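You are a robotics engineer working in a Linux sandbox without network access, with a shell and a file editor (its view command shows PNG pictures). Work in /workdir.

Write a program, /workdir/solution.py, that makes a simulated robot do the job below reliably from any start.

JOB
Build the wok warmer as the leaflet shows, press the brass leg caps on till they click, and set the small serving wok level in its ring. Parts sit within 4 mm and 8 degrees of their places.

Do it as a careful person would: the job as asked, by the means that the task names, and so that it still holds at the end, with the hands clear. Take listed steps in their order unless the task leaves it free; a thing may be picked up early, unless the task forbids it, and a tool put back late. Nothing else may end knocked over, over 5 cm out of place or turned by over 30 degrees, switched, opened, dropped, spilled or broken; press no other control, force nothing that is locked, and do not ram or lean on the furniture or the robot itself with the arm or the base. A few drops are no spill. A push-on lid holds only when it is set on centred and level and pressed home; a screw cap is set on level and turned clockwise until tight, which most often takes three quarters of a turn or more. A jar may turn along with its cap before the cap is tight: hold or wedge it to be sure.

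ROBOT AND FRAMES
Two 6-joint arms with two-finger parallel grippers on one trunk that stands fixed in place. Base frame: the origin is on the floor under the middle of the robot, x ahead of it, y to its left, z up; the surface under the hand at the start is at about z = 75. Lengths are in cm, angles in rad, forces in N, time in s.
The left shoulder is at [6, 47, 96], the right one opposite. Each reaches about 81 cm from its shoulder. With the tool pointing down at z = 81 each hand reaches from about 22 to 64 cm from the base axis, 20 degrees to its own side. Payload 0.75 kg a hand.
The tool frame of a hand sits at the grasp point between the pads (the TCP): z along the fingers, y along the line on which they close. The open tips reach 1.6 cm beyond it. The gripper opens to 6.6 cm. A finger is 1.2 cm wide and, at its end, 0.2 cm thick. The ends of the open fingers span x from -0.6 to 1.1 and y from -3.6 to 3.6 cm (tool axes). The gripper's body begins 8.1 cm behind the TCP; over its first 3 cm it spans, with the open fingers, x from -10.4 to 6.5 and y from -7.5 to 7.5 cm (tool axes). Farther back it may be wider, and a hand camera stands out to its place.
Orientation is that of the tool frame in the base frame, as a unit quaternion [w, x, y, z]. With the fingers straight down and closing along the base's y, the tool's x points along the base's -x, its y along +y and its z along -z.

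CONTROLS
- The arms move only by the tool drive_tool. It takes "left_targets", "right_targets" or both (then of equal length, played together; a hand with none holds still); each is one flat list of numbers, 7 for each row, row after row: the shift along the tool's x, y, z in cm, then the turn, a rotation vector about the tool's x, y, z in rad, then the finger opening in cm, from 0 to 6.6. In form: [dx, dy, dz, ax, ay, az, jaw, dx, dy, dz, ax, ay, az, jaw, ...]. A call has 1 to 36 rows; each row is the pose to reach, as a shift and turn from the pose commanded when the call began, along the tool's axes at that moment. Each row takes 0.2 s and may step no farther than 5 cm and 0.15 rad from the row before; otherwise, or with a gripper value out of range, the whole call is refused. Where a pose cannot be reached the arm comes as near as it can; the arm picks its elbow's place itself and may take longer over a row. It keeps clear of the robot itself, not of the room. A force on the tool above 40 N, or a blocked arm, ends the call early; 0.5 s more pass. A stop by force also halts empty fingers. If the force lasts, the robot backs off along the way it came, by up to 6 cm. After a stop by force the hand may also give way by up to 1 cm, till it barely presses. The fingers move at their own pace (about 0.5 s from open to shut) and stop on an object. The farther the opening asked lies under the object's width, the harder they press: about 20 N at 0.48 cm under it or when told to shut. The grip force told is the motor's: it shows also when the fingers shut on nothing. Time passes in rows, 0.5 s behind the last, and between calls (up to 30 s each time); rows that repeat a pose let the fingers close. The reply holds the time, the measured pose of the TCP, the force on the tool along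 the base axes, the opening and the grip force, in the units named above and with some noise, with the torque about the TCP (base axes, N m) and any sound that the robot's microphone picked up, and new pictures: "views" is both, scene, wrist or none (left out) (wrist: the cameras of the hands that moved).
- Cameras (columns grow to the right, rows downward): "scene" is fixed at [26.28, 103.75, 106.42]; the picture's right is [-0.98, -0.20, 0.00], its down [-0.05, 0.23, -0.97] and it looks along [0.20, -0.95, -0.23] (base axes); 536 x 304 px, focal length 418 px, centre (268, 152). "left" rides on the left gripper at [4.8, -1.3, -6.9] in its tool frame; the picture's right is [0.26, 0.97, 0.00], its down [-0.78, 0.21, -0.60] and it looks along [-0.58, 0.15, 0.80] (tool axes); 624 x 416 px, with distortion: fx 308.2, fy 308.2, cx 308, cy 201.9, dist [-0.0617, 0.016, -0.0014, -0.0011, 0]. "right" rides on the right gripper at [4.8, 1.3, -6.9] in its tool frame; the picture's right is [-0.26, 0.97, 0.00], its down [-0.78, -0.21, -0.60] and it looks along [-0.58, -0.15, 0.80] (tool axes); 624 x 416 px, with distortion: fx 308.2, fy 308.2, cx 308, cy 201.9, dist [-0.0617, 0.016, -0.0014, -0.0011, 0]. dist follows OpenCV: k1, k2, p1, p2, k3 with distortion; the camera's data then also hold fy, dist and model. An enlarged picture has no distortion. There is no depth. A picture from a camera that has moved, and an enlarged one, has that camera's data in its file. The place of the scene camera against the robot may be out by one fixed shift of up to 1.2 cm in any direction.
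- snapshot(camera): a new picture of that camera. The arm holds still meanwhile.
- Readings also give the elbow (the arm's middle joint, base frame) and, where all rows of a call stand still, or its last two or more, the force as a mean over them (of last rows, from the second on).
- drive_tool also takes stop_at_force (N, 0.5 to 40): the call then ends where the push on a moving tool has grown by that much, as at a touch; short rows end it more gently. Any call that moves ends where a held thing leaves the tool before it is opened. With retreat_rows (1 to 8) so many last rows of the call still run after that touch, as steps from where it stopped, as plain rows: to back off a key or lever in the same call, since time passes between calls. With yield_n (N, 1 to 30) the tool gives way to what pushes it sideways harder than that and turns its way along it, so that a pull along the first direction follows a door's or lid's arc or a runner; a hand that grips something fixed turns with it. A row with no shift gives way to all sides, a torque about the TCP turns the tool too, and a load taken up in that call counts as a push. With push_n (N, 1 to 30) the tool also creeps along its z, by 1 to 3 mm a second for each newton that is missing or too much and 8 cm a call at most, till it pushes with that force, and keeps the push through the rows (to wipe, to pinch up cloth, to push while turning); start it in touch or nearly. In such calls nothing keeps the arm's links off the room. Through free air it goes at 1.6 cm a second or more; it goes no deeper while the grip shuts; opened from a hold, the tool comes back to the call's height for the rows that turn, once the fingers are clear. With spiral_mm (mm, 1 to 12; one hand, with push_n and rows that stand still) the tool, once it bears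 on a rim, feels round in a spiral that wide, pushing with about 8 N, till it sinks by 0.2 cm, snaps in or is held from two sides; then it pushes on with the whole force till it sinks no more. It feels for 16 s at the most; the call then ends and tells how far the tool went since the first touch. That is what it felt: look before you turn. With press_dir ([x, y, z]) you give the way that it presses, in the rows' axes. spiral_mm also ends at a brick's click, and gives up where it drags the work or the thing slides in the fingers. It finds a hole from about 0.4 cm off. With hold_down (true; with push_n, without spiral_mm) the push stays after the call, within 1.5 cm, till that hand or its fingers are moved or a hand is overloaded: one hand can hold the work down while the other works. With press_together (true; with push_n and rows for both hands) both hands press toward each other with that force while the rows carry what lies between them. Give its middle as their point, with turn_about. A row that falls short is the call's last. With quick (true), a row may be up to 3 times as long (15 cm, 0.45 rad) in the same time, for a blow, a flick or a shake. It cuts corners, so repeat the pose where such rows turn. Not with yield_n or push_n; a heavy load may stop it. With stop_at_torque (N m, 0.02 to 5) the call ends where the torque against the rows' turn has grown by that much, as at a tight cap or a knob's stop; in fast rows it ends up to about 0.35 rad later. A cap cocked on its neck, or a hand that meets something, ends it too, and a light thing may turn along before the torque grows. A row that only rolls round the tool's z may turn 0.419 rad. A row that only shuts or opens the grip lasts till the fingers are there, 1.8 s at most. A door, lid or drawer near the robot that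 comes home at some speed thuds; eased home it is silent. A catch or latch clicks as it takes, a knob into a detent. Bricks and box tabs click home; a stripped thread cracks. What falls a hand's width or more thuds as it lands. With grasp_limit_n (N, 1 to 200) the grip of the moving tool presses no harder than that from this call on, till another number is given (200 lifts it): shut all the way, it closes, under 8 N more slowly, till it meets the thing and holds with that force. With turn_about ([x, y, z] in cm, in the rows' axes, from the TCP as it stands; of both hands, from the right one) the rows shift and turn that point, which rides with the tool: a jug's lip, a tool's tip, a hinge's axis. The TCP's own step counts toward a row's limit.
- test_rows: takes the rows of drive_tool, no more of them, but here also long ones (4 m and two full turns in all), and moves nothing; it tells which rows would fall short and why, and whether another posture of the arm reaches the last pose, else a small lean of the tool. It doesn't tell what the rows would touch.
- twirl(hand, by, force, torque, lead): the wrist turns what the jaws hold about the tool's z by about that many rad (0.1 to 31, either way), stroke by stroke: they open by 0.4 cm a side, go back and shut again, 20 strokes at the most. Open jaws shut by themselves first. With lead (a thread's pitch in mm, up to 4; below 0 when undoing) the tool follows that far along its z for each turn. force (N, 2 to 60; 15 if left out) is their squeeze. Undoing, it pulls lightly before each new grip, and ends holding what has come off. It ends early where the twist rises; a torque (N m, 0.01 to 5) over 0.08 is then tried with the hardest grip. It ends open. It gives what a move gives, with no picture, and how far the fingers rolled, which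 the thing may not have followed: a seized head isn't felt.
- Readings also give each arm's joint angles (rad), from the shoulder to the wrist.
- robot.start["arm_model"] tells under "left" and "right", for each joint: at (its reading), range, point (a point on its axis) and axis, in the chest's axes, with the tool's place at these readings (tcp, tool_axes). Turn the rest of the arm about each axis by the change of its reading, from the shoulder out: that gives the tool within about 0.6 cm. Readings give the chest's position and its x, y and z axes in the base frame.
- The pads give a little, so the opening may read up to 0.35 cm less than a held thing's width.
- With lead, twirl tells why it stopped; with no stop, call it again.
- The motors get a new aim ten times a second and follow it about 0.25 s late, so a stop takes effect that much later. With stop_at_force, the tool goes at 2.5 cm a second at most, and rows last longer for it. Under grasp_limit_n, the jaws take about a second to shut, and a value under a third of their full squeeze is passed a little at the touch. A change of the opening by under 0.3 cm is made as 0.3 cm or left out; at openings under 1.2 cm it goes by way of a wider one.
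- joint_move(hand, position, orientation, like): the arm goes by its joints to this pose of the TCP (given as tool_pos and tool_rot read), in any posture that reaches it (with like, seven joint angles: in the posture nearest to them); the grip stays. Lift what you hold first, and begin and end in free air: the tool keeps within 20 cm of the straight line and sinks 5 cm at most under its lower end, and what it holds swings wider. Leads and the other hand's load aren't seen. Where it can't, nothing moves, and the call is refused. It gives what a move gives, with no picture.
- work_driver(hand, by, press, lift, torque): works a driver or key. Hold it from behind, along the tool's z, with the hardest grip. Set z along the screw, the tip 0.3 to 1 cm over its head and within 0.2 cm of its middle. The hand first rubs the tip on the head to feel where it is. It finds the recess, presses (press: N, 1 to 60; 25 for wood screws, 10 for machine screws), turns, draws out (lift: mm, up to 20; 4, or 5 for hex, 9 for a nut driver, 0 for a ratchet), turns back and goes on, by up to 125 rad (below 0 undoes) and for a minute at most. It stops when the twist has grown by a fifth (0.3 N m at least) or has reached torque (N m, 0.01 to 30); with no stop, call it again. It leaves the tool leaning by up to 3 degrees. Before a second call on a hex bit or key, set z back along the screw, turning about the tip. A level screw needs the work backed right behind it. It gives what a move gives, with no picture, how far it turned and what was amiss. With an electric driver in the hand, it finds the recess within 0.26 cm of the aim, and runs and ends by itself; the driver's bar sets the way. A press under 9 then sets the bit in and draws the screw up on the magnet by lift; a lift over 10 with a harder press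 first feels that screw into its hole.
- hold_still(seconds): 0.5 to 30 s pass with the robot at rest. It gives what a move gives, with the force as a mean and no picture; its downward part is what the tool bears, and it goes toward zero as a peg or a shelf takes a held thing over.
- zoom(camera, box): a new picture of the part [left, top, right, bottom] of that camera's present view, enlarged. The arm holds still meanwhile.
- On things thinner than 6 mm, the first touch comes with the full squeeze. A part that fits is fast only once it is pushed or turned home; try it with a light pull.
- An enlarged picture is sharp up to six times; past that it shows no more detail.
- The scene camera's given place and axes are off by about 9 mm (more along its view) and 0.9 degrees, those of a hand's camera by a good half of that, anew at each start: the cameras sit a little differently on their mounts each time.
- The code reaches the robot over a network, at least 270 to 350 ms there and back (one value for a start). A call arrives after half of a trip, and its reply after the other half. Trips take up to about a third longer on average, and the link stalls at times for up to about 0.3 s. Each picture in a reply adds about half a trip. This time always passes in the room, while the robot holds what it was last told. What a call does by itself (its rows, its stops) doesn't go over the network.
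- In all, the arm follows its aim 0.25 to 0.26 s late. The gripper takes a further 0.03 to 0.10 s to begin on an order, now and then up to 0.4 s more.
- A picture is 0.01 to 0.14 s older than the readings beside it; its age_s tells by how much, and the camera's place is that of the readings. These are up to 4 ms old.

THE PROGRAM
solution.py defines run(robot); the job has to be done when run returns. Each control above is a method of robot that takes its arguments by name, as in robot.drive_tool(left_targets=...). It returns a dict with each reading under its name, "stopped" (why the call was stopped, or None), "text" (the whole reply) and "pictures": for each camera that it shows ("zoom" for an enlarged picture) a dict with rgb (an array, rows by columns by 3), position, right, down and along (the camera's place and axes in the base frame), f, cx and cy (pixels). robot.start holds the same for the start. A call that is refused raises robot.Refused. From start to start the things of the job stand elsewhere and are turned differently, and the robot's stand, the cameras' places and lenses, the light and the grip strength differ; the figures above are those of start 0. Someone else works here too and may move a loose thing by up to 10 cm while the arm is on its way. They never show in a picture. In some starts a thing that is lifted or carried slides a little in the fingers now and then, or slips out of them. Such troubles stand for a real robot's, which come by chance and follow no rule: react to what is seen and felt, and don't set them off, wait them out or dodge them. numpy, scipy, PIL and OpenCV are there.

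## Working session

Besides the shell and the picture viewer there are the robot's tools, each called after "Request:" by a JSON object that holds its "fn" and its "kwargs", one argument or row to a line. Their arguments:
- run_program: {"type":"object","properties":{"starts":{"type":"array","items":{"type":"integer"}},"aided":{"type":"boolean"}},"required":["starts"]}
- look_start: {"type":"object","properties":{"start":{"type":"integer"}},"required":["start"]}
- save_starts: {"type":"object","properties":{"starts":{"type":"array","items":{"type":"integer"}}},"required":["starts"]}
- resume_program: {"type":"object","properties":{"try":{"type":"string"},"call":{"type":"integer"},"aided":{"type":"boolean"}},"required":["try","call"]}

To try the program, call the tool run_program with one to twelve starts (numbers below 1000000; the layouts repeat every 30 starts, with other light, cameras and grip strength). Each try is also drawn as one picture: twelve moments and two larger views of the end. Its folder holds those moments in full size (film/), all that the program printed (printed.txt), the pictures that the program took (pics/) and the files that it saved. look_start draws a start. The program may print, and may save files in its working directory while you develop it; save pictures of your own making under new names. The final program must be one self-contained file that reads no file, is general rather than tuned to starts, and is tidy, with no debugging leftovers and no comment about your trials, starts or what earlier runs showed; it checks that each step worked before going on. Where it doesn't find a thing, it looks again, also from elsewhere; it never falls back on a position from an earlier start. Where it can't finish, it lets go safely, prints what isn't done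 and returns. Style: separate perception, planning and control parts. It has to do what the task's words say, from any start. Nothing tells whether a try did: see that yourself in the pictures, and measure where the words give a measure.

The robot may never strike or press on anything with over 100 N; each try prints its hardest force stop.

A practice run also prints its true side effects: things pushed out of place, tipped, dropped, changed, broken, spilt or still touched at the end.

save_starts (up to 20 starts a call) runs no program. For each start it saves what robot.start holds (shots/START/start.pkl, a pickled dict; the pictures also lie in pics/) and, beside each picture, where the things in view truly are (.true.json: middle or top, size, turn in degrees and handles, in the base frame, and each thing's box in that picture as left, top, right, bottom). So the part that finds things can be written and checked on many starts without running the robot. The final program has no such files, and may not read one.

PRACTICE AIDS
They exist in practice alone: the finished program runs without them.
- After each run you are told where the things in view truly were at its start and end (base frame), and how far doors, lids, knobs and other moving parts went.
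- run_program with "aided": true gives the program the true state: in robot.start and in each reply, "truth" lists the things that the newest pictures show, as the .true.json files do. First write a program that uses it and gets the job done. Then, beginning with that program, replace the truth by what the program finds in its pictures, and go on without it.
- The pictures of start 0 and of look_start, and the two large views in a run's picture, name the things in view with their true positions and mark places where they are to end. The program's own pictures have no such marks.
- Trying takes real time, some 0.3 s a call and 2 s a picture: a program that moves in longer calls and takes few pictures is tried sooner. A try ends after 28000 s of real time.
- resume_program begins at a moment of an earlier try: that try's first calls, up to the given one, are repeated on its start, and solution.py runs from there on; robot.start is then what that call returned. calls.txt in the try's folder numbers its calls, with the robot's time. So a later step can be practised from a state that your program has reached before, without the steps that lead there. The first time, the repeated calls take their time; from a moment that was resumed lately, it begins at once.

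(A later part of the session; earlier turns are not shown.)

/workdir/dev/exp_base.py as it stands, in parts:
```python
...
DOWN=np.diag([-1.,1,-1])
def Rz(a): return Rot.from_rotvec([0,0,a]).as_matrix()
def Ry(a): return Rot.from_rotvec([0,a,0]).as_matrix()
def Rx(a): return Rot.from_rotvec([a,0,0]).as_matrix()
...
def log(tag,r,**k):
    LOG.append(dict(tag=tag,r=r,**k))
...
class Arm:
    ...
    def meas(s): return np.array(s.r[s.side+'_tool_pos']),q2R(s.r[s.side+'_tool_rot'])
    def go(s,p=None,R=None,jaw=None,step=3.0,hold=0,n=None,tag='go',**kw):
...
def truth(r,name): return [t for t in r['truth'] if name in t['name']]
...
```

View /workdir/m.png

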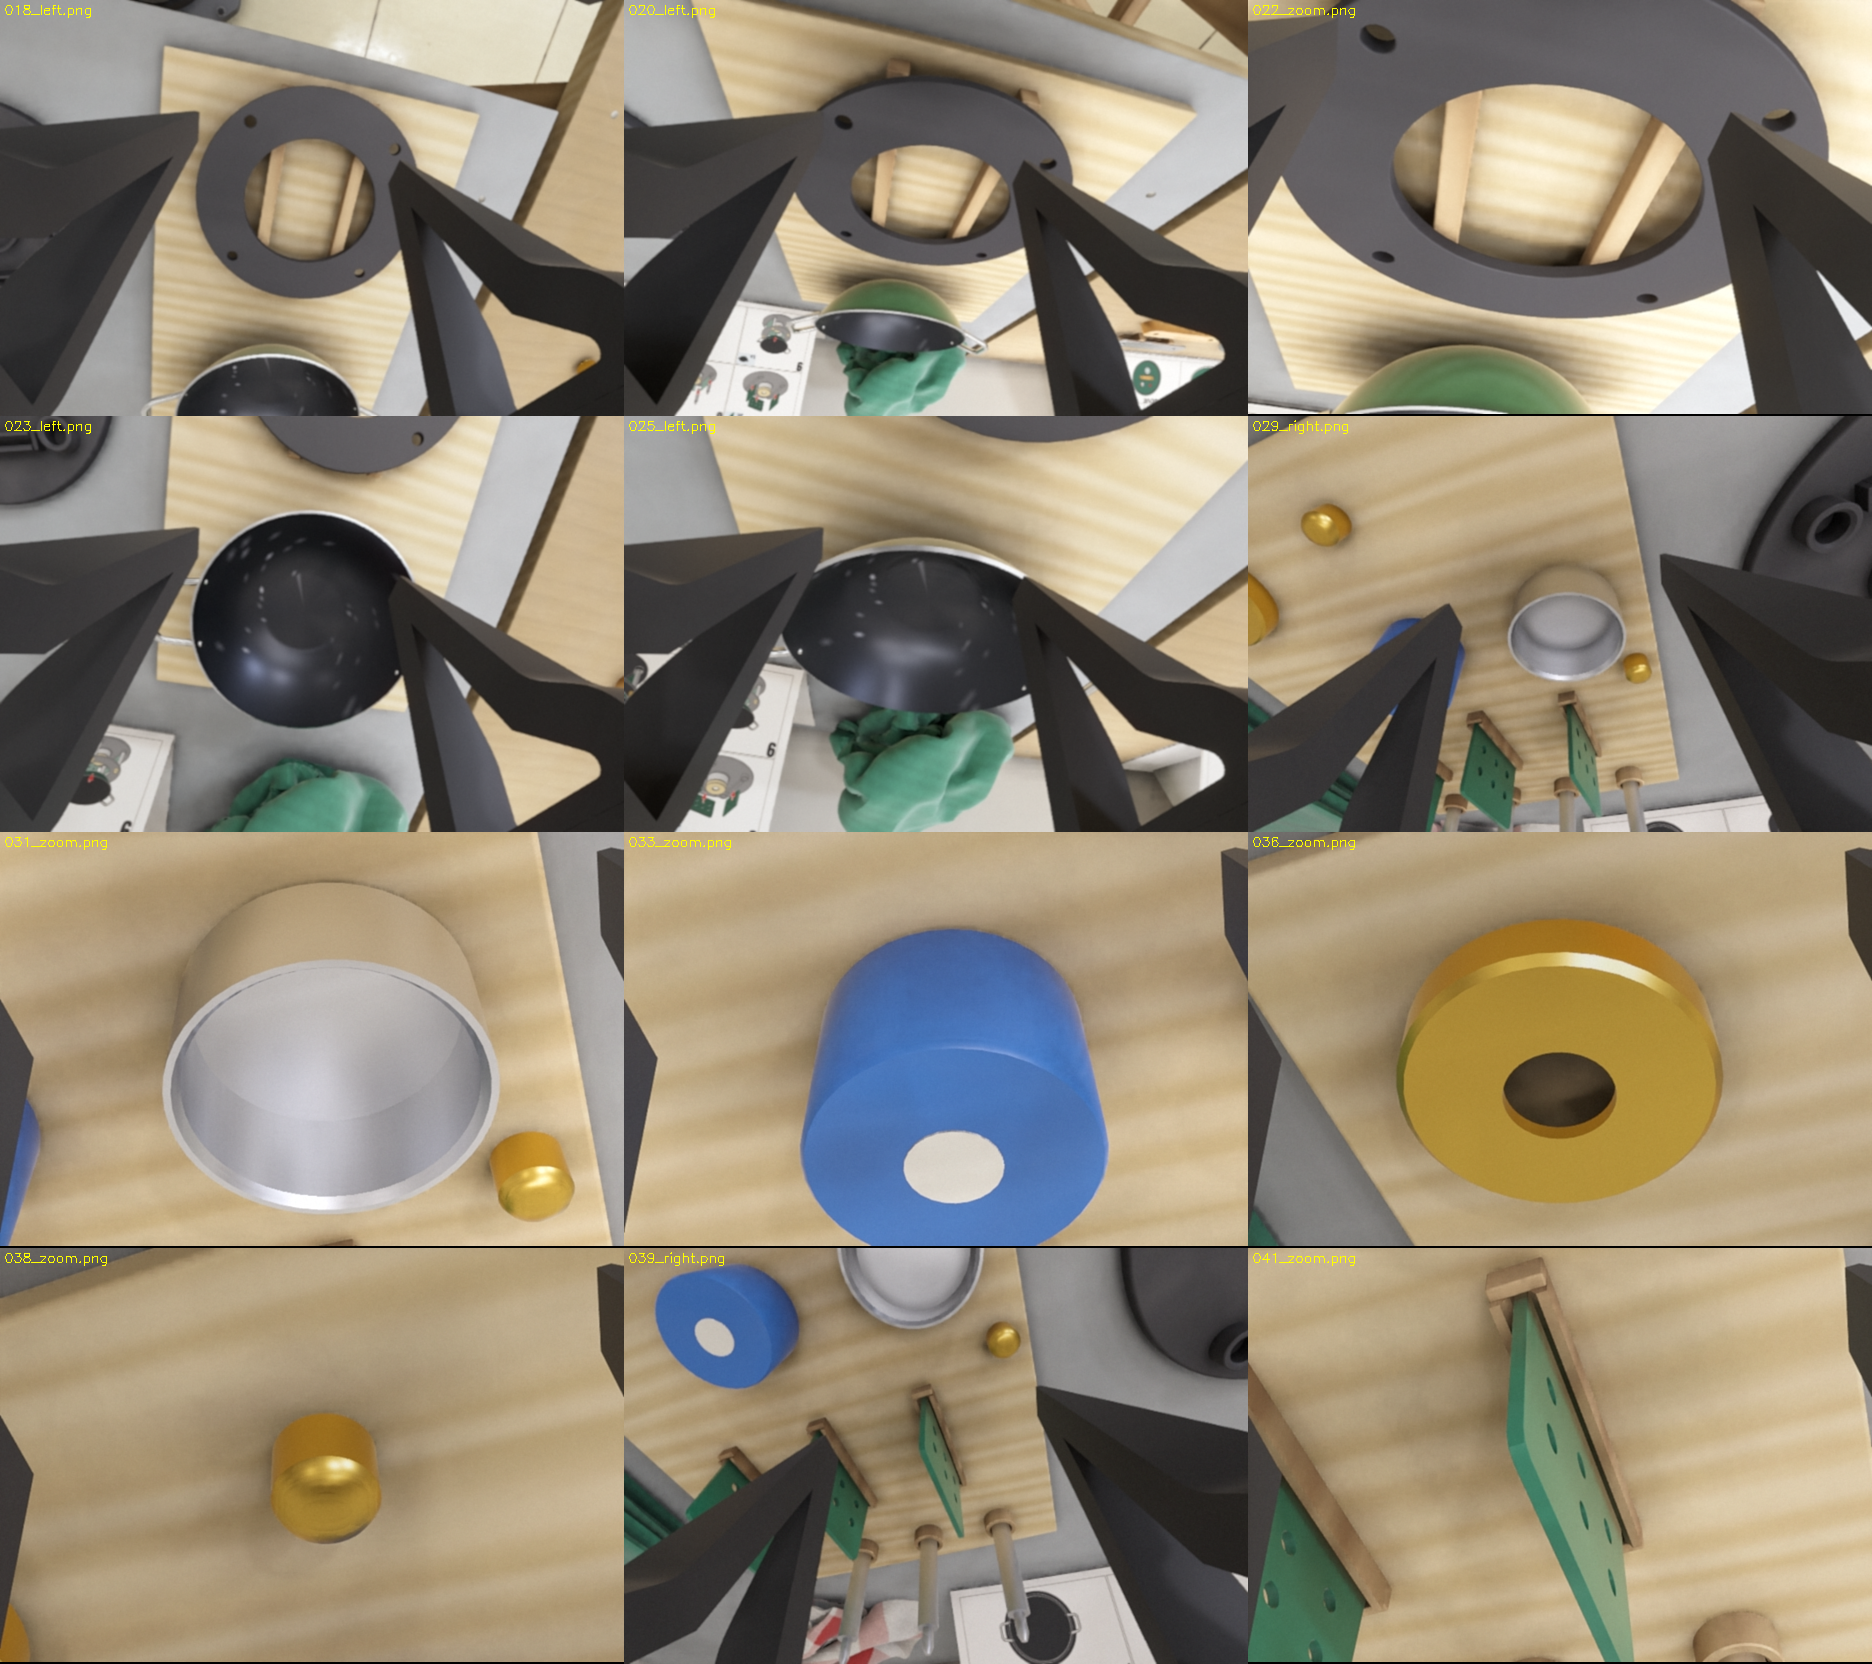

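```bash
cd /workdir; python3 - <<'E'
import pickle,numpy as np
from scipy.spatial.transform import Rotation as Rot
np.set_printoptions(precision=3,suppress=True,linewidth=160)
for s in (0,1,5):
  d=pickle.load(open(f'shots/{s}/start.pkl','rb'))
  for side in ('left','right'):
    m=d['arm_model'][side]
    at=np.array(m['at']);P=np.array(m['point']);A=np.array(m['axis']);tcp=np.array(m['tcp']);T=np.array(m['tool_axes']).T
    # undo to zero config
    P=P.copy();A=A.copy()
    for j in range(7):
        if j==2: continue
        R=Rot.from_rotvec(-at[j]*A[j]/np.linalg.norm(A[j])).as_matrix()
        P[j+1:]=(P[j+1:]-P[j])@R.T+P[j];A[j+1:]=A[j+1:]@R.T;tcp=R@(tcp-P[j])+P[j];T=R@T
    print(s,side,P.round(2).tolist(),A.round(3).tolist(),tcp,T.round(3).tolist())
  for c in ('left','right'):
    p=d['pictures'][c];q=d[c+'_tool_rot'];R=Rot.from_quat([*q[1:],q[0]]).as_matrix()
    print(c,R.T@(p['position']-d[c+'_tool_pos']),R.T@p['right'],R.T@p['down'],R.T@p['along'],p['f'],p['fy'],p['cx'],p['cy'],p['dist'],p['rgb'].shape)
for s in range(30):
  d=pickle.load(open(f'shots/{s}/start.pkl','rb'))
  p=d['pictures']['right'];q=d['right_tool_rot'];R=Rot.from_quat([*q[1:],q[0]]).as_matrix()
  print(s,R.T@(p['position']-d['right_tool_pos']),R.T@p['along'],p['f'],p['cx'],p['cy'],p['dist'],p['rgb'].shape,d['chest position'],d['right_width'])
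E
```

```text
0 left [[6.0, 47.0, -4.8], [6.0, 47.0, 0.0], [6.0, 47.0, 0.0], [11.95, 47.0, 30.0], [11.95, 47.0, 50.0], [11.95, 47.0, 60.0], [11.95, 47.0, 70.48]] [[0.0, 0.0, -1.0], [-0.0, 1.0, 0.0], [0.0, 0.0, 0.0], [-0.0, 1.0, 0.0], [0.0, 0.0, -1.0], [-0.0, 1.0, -0.0], [0.0, -0.0, -1.0]] [11.943 46.992 79.977] [[1.0, 0.001, -0.001], [-0.001, 1.0, 0.0], [0.001, -0.0, 1.0]]
0 right [[6.0, -47.0, -4.81], [6.0, -47.0, -0.0], [6.0, -47.0, -0.0], [11.96, -47.0, 30.0], [11.96, -47.0, 49.99], [11.96, -47.0, 59.99], [11.95, -47.0, 70.47]] [[0.0, 0.0, 1.0], [0.0, 1.0, 0.0], [0.0, 0.0, 0.0], [0.0, 1.0, -0.0], [0.0, -0.0, 1.0], [0.0, 1.0, 0.0], [0.0, -0.0, 1.0]] [ 11.954 -47.008  79.963] [[1.0, -0.001, -0.001], [0.001, 1.0, -0.0], [0.001, 0.0, 1.0]]
left [ 4.777 -1.212 -6.95 ] [0.256 0.967 0.002] [-0.775  0.206 -0.598] [-0.578  0.151  0.802] 308.2 308.2 308.0 201.9 [-0.062  0.016 -0.001 -0.001  0.   ] (416, 624, 3)
right [ 4.782  1.185 -6.937] [-0.258  0.966  0.002] [-0.775 -0.206 -0.598] [-0.577 -0.155  0.802] 308.2 308.2 308.0 201.9 [-0.062  0.016 -0.001 -0.001  0.   ] (416, 624, 3)
1 left [[6.0, 47.0, -4.8], [6.0, 47.0, 0.0], [6.0, 47.0, 0.0], [11.96, 47.0, 30.0], [11.96, 47.0, 50.01], [11.96, 47.0, 60.0], [11.96, 47.0, 70.48]] [[0.0, 0.0, -1.0], [-0.0, 1.0, 0.0], [0.0, 0.0, 0.0], [-0.0, 1.0, 0.0], [-0.0, -0.0, -1.0], [0.0, 1.0, 0.0], [-0.0, 0.0, -1.0]] [11.946 47.003 79.985] [[1.0, 0.001, -0.001], [-0.001, 1.0, -0.0], [0.001, -0.0, 1.0]]
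1 right [[6.0, -47.0, -4.81], [6.0, -47.0, 0.0], [6.0, -47.0, 0.0], [11.96, -47.0, 30.0], [11.96, -47.0, 50.0], [11.95, -46.99, 59.99], [11.95, -47.0, 70.46]] [[0.0, 0.0, 1.0], [0.0, 1.0, 0.0], [0.0, 0.0, 0.0], [0.0, 1.0, 0.0], [-0.0, -0.0, 1.0], [0.0, 1.0, 0.0], [-0.0, 0.0, 1.0]] [ 11.946 -46.998  79.962] [[1.0, -0.001, -0.001], [0.001, 1.0, 0.0], [0.001, 0.0, 1.0]]
left [ 4.742 -1.247 -6.944] [0.257 0.966 0.   ] [-0.776  0.207 -0.596] [-0.576  0.153  0.803] 308.2 308.2 308.0 201.9 [-0.062  0.016 -0.001 -0.001  0.   ] (416, 624, 3)
right [ 4.811  1.208 -6.93 ] [-0.257  0.967  0.002] [-0.777 -0.205 -0.595] [-0.575 -0.154  0.803] 308.2 308.2 308.0 201.9 [-0.062  0.016 -0.001 -0.001  0.   ] (416, 624, 3)
5 left [[6.0, 47.0, -4.81], [6.0, 47.0, 0.0], [6.0, 47.0, 0.0], [11.95, 47.0, 30.0], [11.95, 47.0, 50.0], [11.94, 46.99, 60.0], [11.94, 47.0, 70.47]] [[0.0, 0.0, -1.0], [-0.0, 1.0, 0.0], [0.0, 0.0, 0.0], [-0.0, 1.0, -0.0], [0.0, 0.0, -1.0], [-0.0, 1.0, 0.0], [0.0, -0.0, -1.0]] [11.933 46.994 79.971] [[1.0, 0.001, -0.001], [-0.001, 1.0, -0.0], [0.001, 0.0, 1.0]]
5 right [[6.0, -47.0, -4.8], [6.0, -47.0, -0.0], [6.0, -47.0, -0.0], [11.96, -47.0, 30.0], [11.96, -47.0, 50.0], [11.96, -47.0, 60.0], [11.96, -47.0, 70.47]] [[0.0, 0.0, 1.0], [-0.0, 1.0, 0.0], [0.0, 0.0, 0.0], [-0.0, 1.0, 0.0], [0.0, 0.0, 1.0], [0.0, 1.0, 0.0], [0.0, 0.0, 1.0]] [ 11.951 -47.001  79.97 ] [[1.0, -0.001, -0.001], [0.001, 1.0, 0.0], [0.001, 0.0, 1.0]]
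left [ 4.838 -1.217 -6.972] [0.256 0.967 0.001] [-0.776  0.206 -0.597] [-0.577  0.152  0.803] 308.2 308.2 308.0 201.9 [-0.062  0.016 -0.001 -0.001  0.   ] (416, 624, 3)
right [ 4.681  1.222 -6.919] [-0.258  0.966 -0.   ] [-0.775 -0.207 -0.597] [-0.577 -0.154  0.802] 308.2 308.2 308.0 201.9 [-0.062  0.016 -0.001 -0.001  0.   ] (416, 624, 3)
0 [ 4.782  1.185 -6.937] [-0.577 -0.155  0.802] 308.2 308.0 201.9 [-0.062  0.016 -0.001 -0.001  0.   ] (416, 624, 3) [-0.0, -0.01, 95.99] 6.61
1 [ 4.811  1.208 -6.93 ] [-0.575 -0.154  0.803] 308.2 308.0 201.9 [-0.062  0.016 -0.001 -0.001  0.   ] (416, 624, 3) [-0.0, 0.01, 96.0] 6.6
2 [ 4.716  1.338 -6.957] [-0.576 -0.152  0.803] 308.2 308.0 201.9 [-0.062  0.016 -0.001 -0.001  0.   ] (416, 624, 3) [-0.01, -0.01, 96.0] 6.6
3 [ 4.781  1.208 -6.92 ] [-0.577 -0.155  0.802] 308.2 308.0 201.9 [-0.062  0.016 -0.001 -0.001  0.   ] (416, 624, 3) [0.0, 0.02, 96.0] 6.61
4 [ 4.831  1.214 -6.952] [-0.576 -0.154  0.802] 308.2 308.0 201.9 [-0.062  0.016 -0.001 -0.001  0.   ] (416, 624, 3) [0.01, 0.0, 96.0] 6.59
5 [ 4.681  1.222 -6.919] [-0.577 -0.154  0.802] 308.2 308.0 201.9 [-0.062  0.016 -0.001 -0.001  0.   ] (416, 624, 3) [0.01, -0.01, 96.0] 6.6
6 [ 4.854  1.3   -6.935] [-0.577 -0.154  0.802] 308.2 308.0 201.9 [-0.062  0.016 -0.001 -0.001  0.   ] (416, 624, 3) [-0.01, -0.01, 95.99] 6.59
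7 [ 4.757  1.314 -6.953] [-0.576 -0.153  0.803] 308.2 308.0 201.9 [-0.062  0.016 -0.001 -0.001  0.   ] (416, 624, 3) [0.02, -0.02, 96.0] 6.6
8 [ 4.747  1.324 -6.934] [-0.576 -0.154  0.803] 308.2 308.0 201.9 [-0.062  0.016 -0.001 -0.001  0.   ] (416, 624, 3) [0.0, -0.0, 96.0] 6.6
9 [ 4.708  1.329 -6.968] [-0.577 -0.152  0.802] 308.2 308.0 201.9 [-0.062  0.016 -0.001 -0.001  0.   ] (416, 624, 3) [-0.0, 0.02, 96.0] 6.6
10 [ 4.717  1.234 -6.913] [-0.577 -0.154  0.802] 308.2 308.0 201.9 [-0.062  0.016 -0.001 -0.001  0.   ] (416, 624, 3) [-0.01, -0.02, 96.01] 6.6
11 [ 4.708  1.332 -6.901] [-0.578 -0.152  0.802] 308.2 308.0 201.9 [-0.062  0.016 -0.001 -0.001  0.   ] (416, 624, 3) [0.01, 0.01, 96.01] 6.61
12 [ 4.691  1.24  -6.917] [-0.577 -0.152  0.803] 308.2 308.0 201.9 [-0.062  0.016 -0.001 -0.001  0.   ] (416, 624, 3) [-0.01, -0.0, 96.01] 6.6
13 [ 4.829  1.207 -6.95 ] [-0.575 -0.154  0.803] 308.2 308.0 201.9 [-0.062  0.016 -0.001 -0.001  0.   ] (416, 624, 3) [0.02, 0.01, 95.99] 6.6
14 [ 4.797  1.374 -6.944] [-0.576 -0.153  0.803] 308.2 308.0 201.9 [-0.062  0.016 -0.001 -0.001  0.   ] (416, 624, 3) [-0.0, -0.03, 96.0] 6.59
15 [ 4.827  1.318 -6.91 ] [-0.575 -0.153  0.804] 308.2 308.0 201.9 [-0.062  0.016 -0.001 -0.001  0.   ] (416, 624, 3) [-0.0, -0.0, 96.01] 6.6
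16 [ 4.805  1.184 -6.922] [-0.577 -0.154  0.802] 308.2 308.0 201.9 [-0.062  0.016 -0.001 -0.001  0.   ] (416, 624, 3) [-0.02, 0.01, 95.98] 6.59
17 [ 4.778  1.204 -6.903] [-0.576 -0.154  0.803] 308.2 308.0 201.9 [-0.062  0.016 -0.001 -0.001  0.   ] (416, 624, 3) [-0.0, 0.01, 95.99] 6.6
18 [ 4.791  1.196 -6.947] [-0.575 -0.154  0.804] 308.2 308.0 201.9 [-0.062  0.016 -0.001 -0.001  0.   ] (416, 624, 3) [-0.01, 0.0, 96.02] 6.59
19 [ 4.698  1.337 -6.922] [-0.577 -0.152  0.802] 308.2 308.0 201.9 [-0.062  0.016 -0.001 -0.001  0.   ] (416, 624, 3) [0.02, 0.02, 95.99] 6.59
20 [ 4.717  1.294 -6.924] [-0.576 -0.153  0.803] 308.2 308.0 201.9 [-0.062  0.016 -0.001 -0.001  0.   ] (416, 624, 3) [-0.0, 0.02, 96.01] 6.61
21 [ 4.785  1.223 -6.932] [-0.574 -0.154  0.804] 308.2 308.0 201.9 [-0.062  0.016 -0.001 -0.001  0.   ] (416, 624, 3) [0.01, -0.01, 96.0] 6.6
22 [ 4.708  1.235 -6.939] [-0.577 -0.154  0.802] 308.2 308.0 201.9 [-0.062  0.016 -0.001 -0.001  0.   ] (416, 624, 3) [-0.0, 0.01, 95.99] 6.6
23 [ 4.811  1.324 -6.924] [-0.577 -0.152  0.802] 308.2 308.0 201.9 [-0.062  0.016 -0.001 -0.001  0.   ] (416, 624, 3) [-0.02, -0.0, 95.99] 6.59
24 [ 4.72   1.311 -6.941] [-0.577 -0.154  0.802] 308.2 308.0 201.9 [-0.062  0.016 -0.001 -0.001  0.   ] (416, 624, 3) [-0.02, -0.03, 95.99] 6.61
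25 [ 4.797  1.198 -6.91 ] [-0.577 -0.153  0.802] 308.2 308.0 201.9 [-0.062  0.016 -0.001 -0.001  0.   ] (416, 624, 3) [0.0, 0.01, 95.99] 6.6
26 [ 4.739  1.33  -6.915] [-0.576 -0.153  0.803] 308.2 308.0 201.9 [-0.062  0.016 -0.001 -0.001  0.   ] (416, 624, 3) [0.01, 0.01, 96.0] 6.59
27 [ 4.729  1.252 -6.933] [-0.575 -0.155  0.803] 308.2 308.0 201.9 [-0.062  0.016 -0.001 -0.001  0.   ] (416, 624, 3) [0.0, -0.01, 95.99] 6.61
28 [ 4.839  1.226 -6.916] [-0.577 -0.152  0.802] 308.2 308.0 201.9 [-0.062  0.016 -0.001 -0.001  0.   ] (416, 624, 3) [0.02, 0.01, 96.01] 6.6
29 [ 4.847  1.254 -6.922] [-0.575 -0.152  0.804] 308.2 308.0 201.9 [-0.062  0.016 -0.001 -0.001  0.   ] (416, 624, 3) [-0.0, 0.01, 96.01] 6.6
```

```bash
cd /workdir; cat > dev/vis0.py <<'E'
import numpy as np, cv2, pickle
from scipy.spatial.transform import Rotation as Rot
from scipy.optimize import least_squares
np.set_printoptions(precision=3,suppress=True,linewidth=170)
def rv(v): return cv2.Rodrigues(np.asarray(v,float))[0]
def vr(R): return Rot.from_matrix(R).as_rotvec()
def q2R(q): return Rot.from_quat([q[1],q[2],q[3],q[0]]).as_matrix()
class Cam:
    def __init__(s,pic):
        s.rgb=pic['rgb'];s.f=pic['f'];s.c=np.array([pic['cx'],pic['cy']],float)
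        s.dist=np.array(pic.get('dist',[0]*5),float)
        R=np.array([pic['right'],pic['down'],pic['along']],float).T
        U,_,V=np.linalg.svd(R);s.R=U@V;s.p=np.array(pic['position'],float)
        s.R0=s.R.copy();s.p0=s.p.copy()
        s.g=np.log(s.rgb.astype(np.float32).mean(2)+8)
    def proj(s,X,R=None,p=None):
        R=s.R if R is None else R;p=s.p if p is None else p
        Y=(X-p)@R;x=Y[...,0]/Y[...,2];y=Y[...,1]/Y[...,2]
        k1,k2,p1,p2,k3=s.dist;r2=x*x+y*y;k=1+r2*(k1+r2*(k2+r2*k3))
        return np.stack([x*k+2*p1*x*y+p2*(r2+2*x*x),y*k+p1*(r2+2*y*y)+2*p2*x*y],-1)*s.f+s.c-OFF
    def rect(s,O,ex,ey,half,ppc):
        a=(np.arange(int(2*half*ppc))+.5)/ppc-half
        X=np.array(O)+a[None,:,None]*np.array(ex)+a[:,None,None]*np.array(ey)
        uv=s.proj(X).astype(np.float32)
        return cv2.remap(s.rgb,uv[...,0],uv[...,1],cv2.INTER_CUBIC)
OFF=0.5
def samp(g,uv):
    sh=uv.shape[:-1];uv=uv.reshape(-1,uv.shape[-2],2).astype(np.float32)
    return cv2.remap(g,uv[...,0],uv[...,1],cv2.INTER_LINEAR,borderMode=cv2.BORDER_REPLICATE).reshape(sh)
def circle(c,r,n,a0=0):
    a=a0+np.arange(n)*2*np.pi/n
    rad=np.stack([np.cos(a),np.sin(a),0*a],1)
    return np.array(c)+r*rad,np.stack([-np.sin(a),np.cos(a),0*a],1),rad
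def save(name,rgb,sc=1):
    if sc!=1: rgb=cv2.resize(rgb,None,fx=sc,fy=sc,interpolation=cv2.INTER_CUBIC)
    cv2.imwrite(name,rgb[...,::-1])
E
cat > dev/g1.py <<'E'
from vis0 import *
L=pickle.load(open('../runs/005_start0/log.pkl','rb'))
pics=[(e['tag'],k,p) for e in L for k,p in e['r'].get('pictures',{}).items()]
for i,(t,k,p) in enumerate(pics): print(i,t,k,p['f'],p['cx'],p['cy'])
out=[]
for i in (3,5,7,9,11,13):
    c=Cam(pics[i][2]);y=np.radians(16)
    ex=np.array([np.cos(y),np.sin(y),0]);ey=np.array([np.sin(y),-np.cos(y),0])
    im=c.rect([43.5,17,77.2],ex,ey,14,20)
    cv2.circle(im,(280,280),196,(255,0,0),1);cv2.drawMarker(im,(280,280),(255,0,0))
    out.append(im)
save('../m.png',np.vstack([np.hstack(out[:3]),np.hstack(out[3:])]))
E
cd dev; python3 g1.py | head -20
```

```text
0 start scene 417.6 268.0 152.0
1 start right 308.2 308.0 201.9
2 start left 308.2 308.0 201.9
3 go left 308.2 308.0 201.9
4 zoom zoom 598.7 303.1 193.9
5 go left 308.2 308.0 201.9
6 zoom zoom 598.7 303.1 193.9
7 go left 308.2 308.0 201.9
8 zoom zoom 598.7 303.1 193.9
9 go left 308.2 308.0 201.9
10 zoom zoom 598.7 303.1 193.9
11 go left 308.2 308.0 201.9
12 zoom zoom 598.7 303.1 193.9
13 go left 308.2 308.0 201.9
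14 zoom zoom 598.7 303.1 193.9
15 go scene 417.6 268.0 152.0
16 go left 308.2 308.0 201.9
17 go left 308.2 308.0 201.9
18 zoom zoom 598.7 303.1 193.9
19 go left 308.2 308.0 201.9
```

View /workdir/m.png

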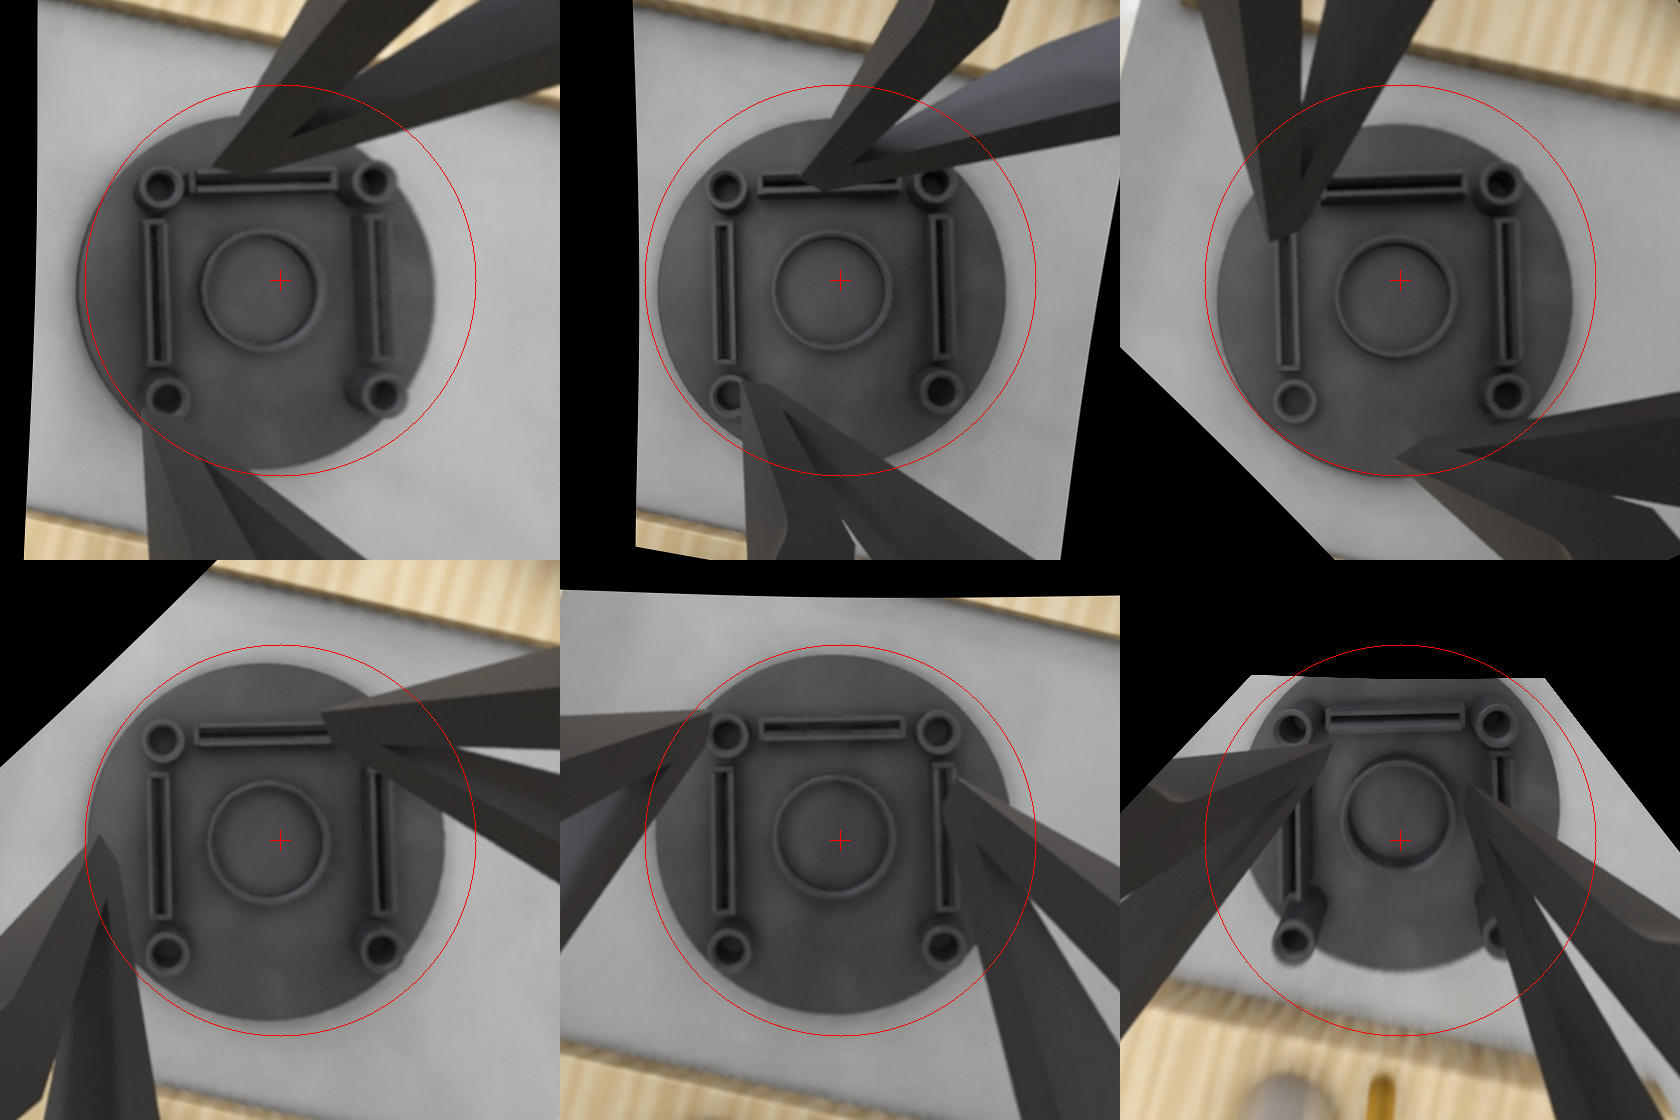

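```bash
cd /workdir/dev; cat >> vis0.py <<'E'
def find_edges(c,X,T,N,reach,R=None,p=None,g=None,mask=None,minstep=0.02):
    """X points, T tangents, N direction to the brighter side. returns uv, n, ok, strength"""
    g=c.gs if g is None else g
    uv=c.proj(X,R,p);t=c.proj(X+0.01*T,R,p)-uv;t/=np.linalg.norm(t,axis=1,keepdims=True)+1e-12
    n=np.stack([t[:,1],-t[:,0]],1);n*=np.sign(np.sum(n*(c.proj(X+0.01*N,R,p)-uv),1))[:,None]
    s=np.arange(-reach-1,reach+1.01,0.5)
    prof=0
    for k in (-1.5,0,1.5): prof=prof+samp(g,uv[:,None]+s[None,:,None]*n[:,None]+k*t[:,None])/3
    d=prof[:,2:]-prof[:,:-2];s=s[1:-1]
    w=d*np.exp(-0.5*(s/reach)**2);w[:,1:-1]*=(d[:,1:-1]>=d[:,2:])&(d[:,1:-1]>=d[:,:-2])
    i=np.argmax(w[:,1:-1],1)+1;k=np.arange(len(X))
    a,b,cc=d[k,i-1],d[k,i],d[k,i+1]
    off=s[i]+0.5*np.clip(0.5*(a-cc)/np.minimum(a-2*b+cc,-1e-9),-1,1)
    e=uv+off[:,None]*n;h,wd=g.shape[:2]
    ok=(w[k,i]>0)&(b>minstep)&(e[:,0]>3)&(e[:,0]<wd-4)&(e[:,1]>3)&(e[:,1]<h-4)
    if mask is not None: ok&=samp(mask,e[:,None])[:,0]<0.01
    return e,n,ok,b
def line(a,b,n):
    a=np.array(a,float);b=np.array(b,float);t=(b-a)/np.linalg.norm(b-a)
    return a+(b-a)*((np.arange(n)+.5)/n)[:,None],np.tile(t,(n,1))
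E
cat > g2.py <<'E'
from vis0 import *
L=pickle.load(open('../runs/005_start0/log.pkl','rb'))
pics=[p for e in L for k,p in e['r'].get('pictures',{}).items()]
G0=dict(t=0.8,a=5.3,ro=1.15,ri=0.85,zs=2.2,so=5.3,sl=3.75,sw=0.55,si=0.27,zl=1.8,co=3.25,ci=2.95,zc=1.3)
def model(G,eye):
    F=[]
    X,T,N=circle([0,0,G['t']],9.8,120)
    near=np.sum((eye-X)*N,1)>0
    X[near,2]=0
    F.append((X,T,N))
    for sx in(-1,1):
        for sy in(-1,1):
            X,T,N=circle([sx*G['a'],sy*G['a'],G['zs']],G['ro'],24);F.append((X,T,-N))
            X,T,N=circle([sx*G['a'],sy*G['a'],G['zs']],G['ri'],24);F.append((X,T,N))
    X,T,N=circle([0,0,G['zc']],G['co'],48);F.append((X,T,-N))
    X,T,N=circle([0,0,G['zc']],G['ci'],48);F.append((X,T,N))
    for k in (0,1,2):
        R=rv([0,0,k*np.pi/2])
        for off,sg in((G['sw'],-1),(-G['sw'],1),(G['si'],1),(-G['si'],-1)):
            X,T=line([G['so']+off,-3.2,G['zl']],[G['so']+off,3.2,G['zl']],16)
            F.append((X@R.T,T@R.T,np.tile([sg,0,0],(16,1))@R.T))
        for e in(-1,1):
            X,T=line([G['so']-.35,e*G['sl'],G['zl']],[G['so']+.35,e*G['sl'],G['zl']],3)
            F.append((X@R.T,T@R.T,np.tile([0,-e,0],(3,1))@R.T))
    return [np.vstack(a) for a in zip(*F)]
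Rb=rv([0,0,np.radians(16)]);pb=np.array([43.5,17,75])
cams=[]
for i in range(3,15):
    c=Cam(pics[i]);c.R=Rb.T@c.R;c.p=Rb.T@(c.p-pb);c.gs=cv2.GaussianBlur(c.g,(0,0),0.8);cams.append(c)
def moved(c,x): return rv(x[3:])@c.R,rv(x[3:])@c.p+x[:3]
def fit1(c,G,reach,sel=None,prior=1):
    X,T,N=model(G,c.p)
    if sel is not None: X,T,N=X[sel],T[sel],N[sel]
    e,n,ok,b=find_edges(c,X,T,N,reach,minstep=0.1 if sel is not None else .02)
    def f(x): return np.r_[np.sum((c.proj(X[ok],*moved(c,x))-e[ok])*n[ok],1),prior*x[3:]]
    x=least_squares(f,np.zeros(6),loss='cauchy',f_scale=max(reach/4,.5)).x
    c.R,c.p=moved(c,x)
for k in range(0,12,2):
    c=cams[k]
    for reach in(25,15,8,5): fit1(c,G0,reach,np.arange(120),2000)
    for reach in(3,3,3,2,2,2): fit1(c,G0,reach,prior=100)
    z=cams[k+1];z.R=c.R.copy();z.p=c.p.copy()
    for reach in(4,4,3,3,3): fit1(z,G0,reach,prior=100)
keys=[k for k in G0 if k!='zs'];G=dict(G0)
for it in range(4):
    obs=[]
    for c in cams:
        X,T,N=model(G,c.p);obs.append(find_edges(c,X,T,N,3))
    def f(x):
        g=dict(G,**dict(zip(keys,x)));o=[]
        for k,c in enumerate(cams):
            X=model(g,c.p)[0];e,n,ok,b=obs[k]
            o.append(np.sum((c.proj(X[ok],*moved(c,x[len(keys)+6*k:][:6]))-e[ok])*n[ok],1))
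        return np.concatenate(o)
    r=least_squares(f,np.r_[[G[k] for k in keys],np.zeros(6*len(cams))],loss='cauchy',f_scale=.5,max_nfev=8)
    G.update(zip(keys,r.x))
    for k,c in enumerate(cams): c.R,c.p=moved(c,r.x[len(keys)+6*k:][:6])
    print({k:round(float(v),3) for k,v in G.items()},np.median(abs(r.fun)))
out=[]
for c in cams:
    Rw=Rb@c.R;pw=Rb@c.p+pb
    print('dp',pw-c.p0,'drot',np.degrees(vr(Rw@c.R0.T)))
for c in [cams[i] for i in(1,5,9,11)]:
    im=cv2.resize(c.rgb,None,fx=1.5,fy=1.5,interpolation=cv2.INTER_CUBIC);im=np.clip(im*1.8,0,255).astype(np.uint8)
    for u in c.proj(model(G,c.p)[0]): cv2.circle(im,tuple(np.round((u+.5)*1.5-.5).astype(int)),1,(255,0,0),-1)
    out.append(im)
save('../m.png',np.vstack([np.hstack(out[:2]),np.hstack(out[2:])]))
E
time python3 g2.py
```

```text
{'t': 0.842, 'a': 5.389, 'ro': 1.132, 'ri': 0.767, 'zs': 2.2, 'so': 5.358, 'sl': 3.878, 'sw': 0.428, 'si': 0.35, 'zl': 1.71, 'co': 3.294, 'ci': 2.957, 'zc': 1.319} 0.5358720520771142
{'t': 0.981, 'a': 5.504, 'ro': 1.124, 'ri': 0.717, 'zs': 2.2, 'so': 5.425, 'sl': 3.917, 'sw': 0.345, 'si': 0.471, 'zl': 1.756, 'co': 3.302, 'ci': 2.957, 'zc': 1.466} 0.45060350095988777
{'t': 0.999, 'a': 5.516, 'ro': 1.132, 'ri': 0.722, 'zs': 2.2, 'so': 5.435, 'sl': 3.901, 'sw': 0.238, 'si': 0.524, 'zl': 1.857, 'co': 3.286, 'ci': 2.924, 'zc': 1.557} 0.36872375853835454
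{'t': 0.993, 'a': 5.512, 'ro': 1.13, 'ri': 0.724, 'zs': 2.2, 'so': 5.439, 'sl': 3.9, 'sw': 0.209, 'si': 0.529, 'zl': 1.857, 'co': 3.286, 'ci': 2.919, 'zc': 1.564} 0.3518441515100128
dp [0.141 0.45  0.831] drot [ 1.048  1.215 -1.241]
dp [0.108 0.399 0.787] drot [ 1.215  1.063 -1.163]
dp [0.408 0.305 0.836] drot [ 0.578  1.163 -1.38 ]
dp [0.357 0.309 0.819] drot [ 0.575  1.034 -1.318]
dp [-0.045  0.244  0.711] drot [ 0.511  0.893 -1.407]
dp [-0.004  0.318  0.757] drot [ 0.319  1.019 -1.416]
dp [0.458 0.224 0.864] drot [ 1.086  0.903 -1.134]
dp [0.495 0.238 0.874] drot [ 1.098  1.023 -1.181]
dp [ 0.5   -0.025  0.847] drot [ 1.241  0.647 -1.039]
dp [ 0.507 -0.033  0.832] drot [ 1.27   0.638 -1.046]
dp [0.423 0.242 0.708] drot [ 0.93   0.197 -1.283]
dp [0.424 0.275 0.686] drot [ 0.935  0.135 -1.421]
real	0m24.979s
user	0m28.937s
sys	0m0.188s
```

View /workdir/m.png

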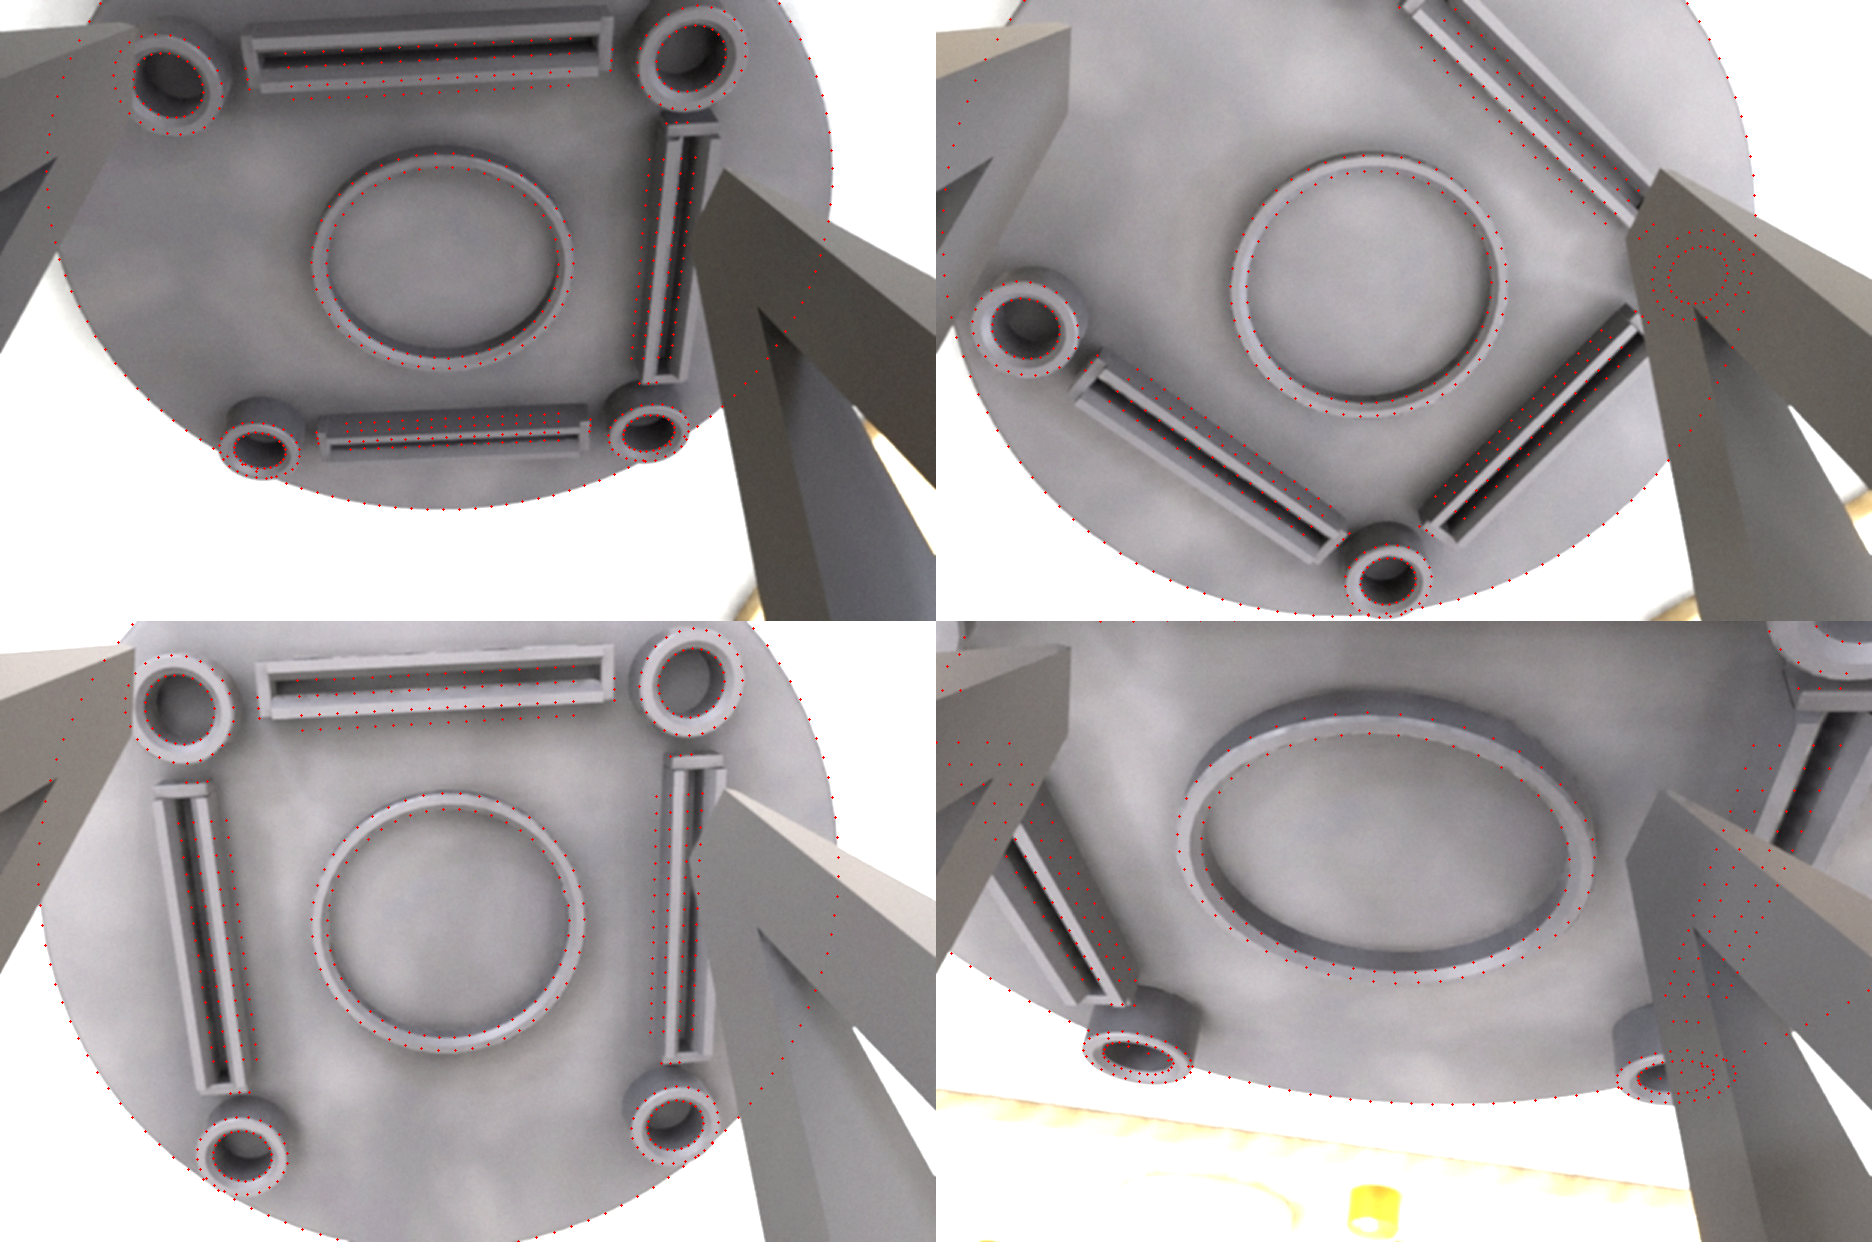

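```bash
cd /workdir/dev; sed -i "s/^G0=.*/G0=dict(t=1.0,a=5.515,ro=1.13,ri=0.73,zs=2.2,so=5.7,sl=3.9,sw=0.55,si=0.2,zl=2.0,co=3.29,ci=2.92,zc=1.6)/; s/c.gs=cv2.GaussianBlur(c.g,/c.gs=cv2.GaussianBlur(c.rgb.astype(np.float32).mean(2)\/80,/" g2.py; python3 g2.py | head -6
cat > kin0.py <<'E'
QLO=np.array([-3.054,-1.815,0.035,-3.054,-1.832,-3.054]);QHI=np.array([3.054,1.2217,3.106,3.054,2.199,3.054])
def fk(side,q,full=False):
    s=1 if side=='right' else -1;S=np.array([6,-47*s,96.])
    R1=Rz(s*q[0]);R2=R1@Ry(q[1]);E=S+R2@[5.955,0,30];R3=R2@Ry(q[2]);W=E+R3@[0,0,30]
    R4=R3@Rz(s*q[3]);R5=R4@Ry(q[4]);R=R5@Rz(s*q[5]);p=W+R@[0,0,19.97]
    if not full: return p,R
    A=np.array([[0,0,s],R1[:,1],R1[:,1],s*R3[:,2],R4[:,1],s*R[:,2]]);P=np.array([S,S,E,W,W,W])
    return p,R,np.vstack([np.cross(A,p-P).T,A.T]),A,P
def ik(side,p,R):
    s=1 if side=='right' else -1;S=np.array([6,-47*s,96.]);W=p-R@[0,0,19.97]-S
    a=np.arctan2(W[1],W[0]);r=np.hypot(W[0],W[1]);d=np.linalg.norm(W);L=np.hypot(5.955,30);o=np.arctan2(5.955,30)
    c=(d*d-L*L-900)/(60*L)
    if abs(c)>1: return None
    e=np.arccos(c);q2=np.arctan2(r,W[2])-np.arctan2(30*np.sin(e),L+30*np.cos(e))-o;q3=e+o
    M=(Rz(a)@Ry(q2+q3)).T@R
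    return np.array([s*a,q2,q3,s*np.arctan2(M[1,2],M[0,2]),np.arccos(np.clip(M[2,2],-1,1)),s*np.arctan2(M[2,1],-M[2,0])])
def reach_ok(side,p,R,m=0.03):
    q=ik(side,p,R)
    return q is not None and np.all(q>QLO+m) and np.all(q<QHI-m) and q[4]>0.25 and abs(q[3])<1.5
E
cat > e2.py <<'E'
def run(robot):
    A={s:Arm(robot,s) for s in('left','right')}
    log('start',robot.start)
    B=np.array(truth(robot.start,'base')[0]['centre'])
    rng=np.random.default_rng(1)
    for side,other,sg in(('left','right',-1),('right','left',1)):
        A[other].go([30,-32*sg*-1,102],DOWN)
        a=A[side]
        cam=np.array([4.8,1.3*sg,-6.9]);al=np.array([-0.58,-0.15*sg,0.80])
        az=np.arctan2(B[1]+47*sg,B[0]-6)
        n=0;last=None
        while n<36:
            yaw=rng.uniform(-2.2,2.2);dz=rng.uniform(22,36)
            Rt=Rz(az)@Ry(rng.uniform(-.9,.4))@Rx(rng.uniform(-.4,.4))@Rz(yaw)@DOWN
            p=B+np.r_[rng.uniform(-4,4,2),0]-Rt@(cam+al*dz)
            if (Rt@al)[2]>-0.55 or p[2]<88 or not reach_ok(side,p,Rt): continue
            # path check
            w=Rot.from_matrix(a.R.T@Rt).as_rotvec()
            if np.linalg.norm(w)>1.6 or not all(reach_ok(side,a.p+(p-a.p)*t,a.R@Rot.from_rotvec(w*t).as_matrix()) for t in np.linspace(.1,1,10)): continue
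            a.go(p,Rt,hold=3,views='wrist',tag='cal');n+=1
            if n%9==0:
                for d in ([0,0,1],[0,0,-2],[1,1,1]):
                    a.go(a.p+d,hold=3,views='wrist',tag='cal')
        Rt=Rz(az)@Ry(-.3)@DOWN
        a.go(B+[0,0,14]-Rz(az)@[5,0,0],Rt,hold=3)
        for ax in range(3):
            for sgn in(1,-1,-1,1):
                for k in range(5): a.go(a.p+np.eye(3)[ax]*0.3*sgn,hold=1,tag='step')
        a.go(a.p+[0,0,3],tag='creep')
        for k in range(5):
            a.r=robot.hold_still(seconds=2);log('still',a.r,side=side,p=a.p,R=a.R);print(a.meas()[0]-a.p,a.r[side+'_mean force'])
    save()
E
cat exp_base.py kin0.py e2.py > ../solution.py
```

```text
{'t': 1.046, 'a': 5.523, 'ro': 1.128, 'ri': 0.735, 'zs': 2.2, 'so': 5.742, 'sl': 3.862, 'sw': 0.521, 'si': 0.181, 'zl': 2.04, 'co': 3.287, 'ci': 2.924, 'zc': 1.592} 0.3202428981543083
{'t': 1.033, 'a': 5.519, 'ro': 1.125, 'ri': 0.735, 'zs': 2.2, 'so': 5.774, 'sl': 3.879, 'sw': 0.539, 'si': 0.175, 'zl': 1.963, 'co': 3.284, 'ci': 2.923, 'zc': 1.585} 0.3404014410369839
{'t': 1.023, 'a': 5.516, 'ro': 1.125, 'ri': 0.735, 'zs': 2.2, 'so': 5.796, 'sl': 3.89, 'sw': 0.535, 'si': 0.171, 'zl': 1.907, 'co': 3.282, 'ci': 2.922, 'zc': 1.581} 0.33186612876275456
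{'t': 1.016, 'a': 5.514, 'ro': 1.124, 'ri': 0.735, 'zs': 2.2, 'so': 5.802, 'sl': 3.892, 'sw': 0.534, 'si': 0.172, 'zl': 1.886, 'co': 3.282, 'ci': 2.921, 'zc': 1.578} 0.3379015406226322
dp [0.14  0.427 0.834] drot [ 1.11   1.201 -1.211]
dp [0.095 0.399 0.794] drot [ 1.212  1.038 -1.169]
```

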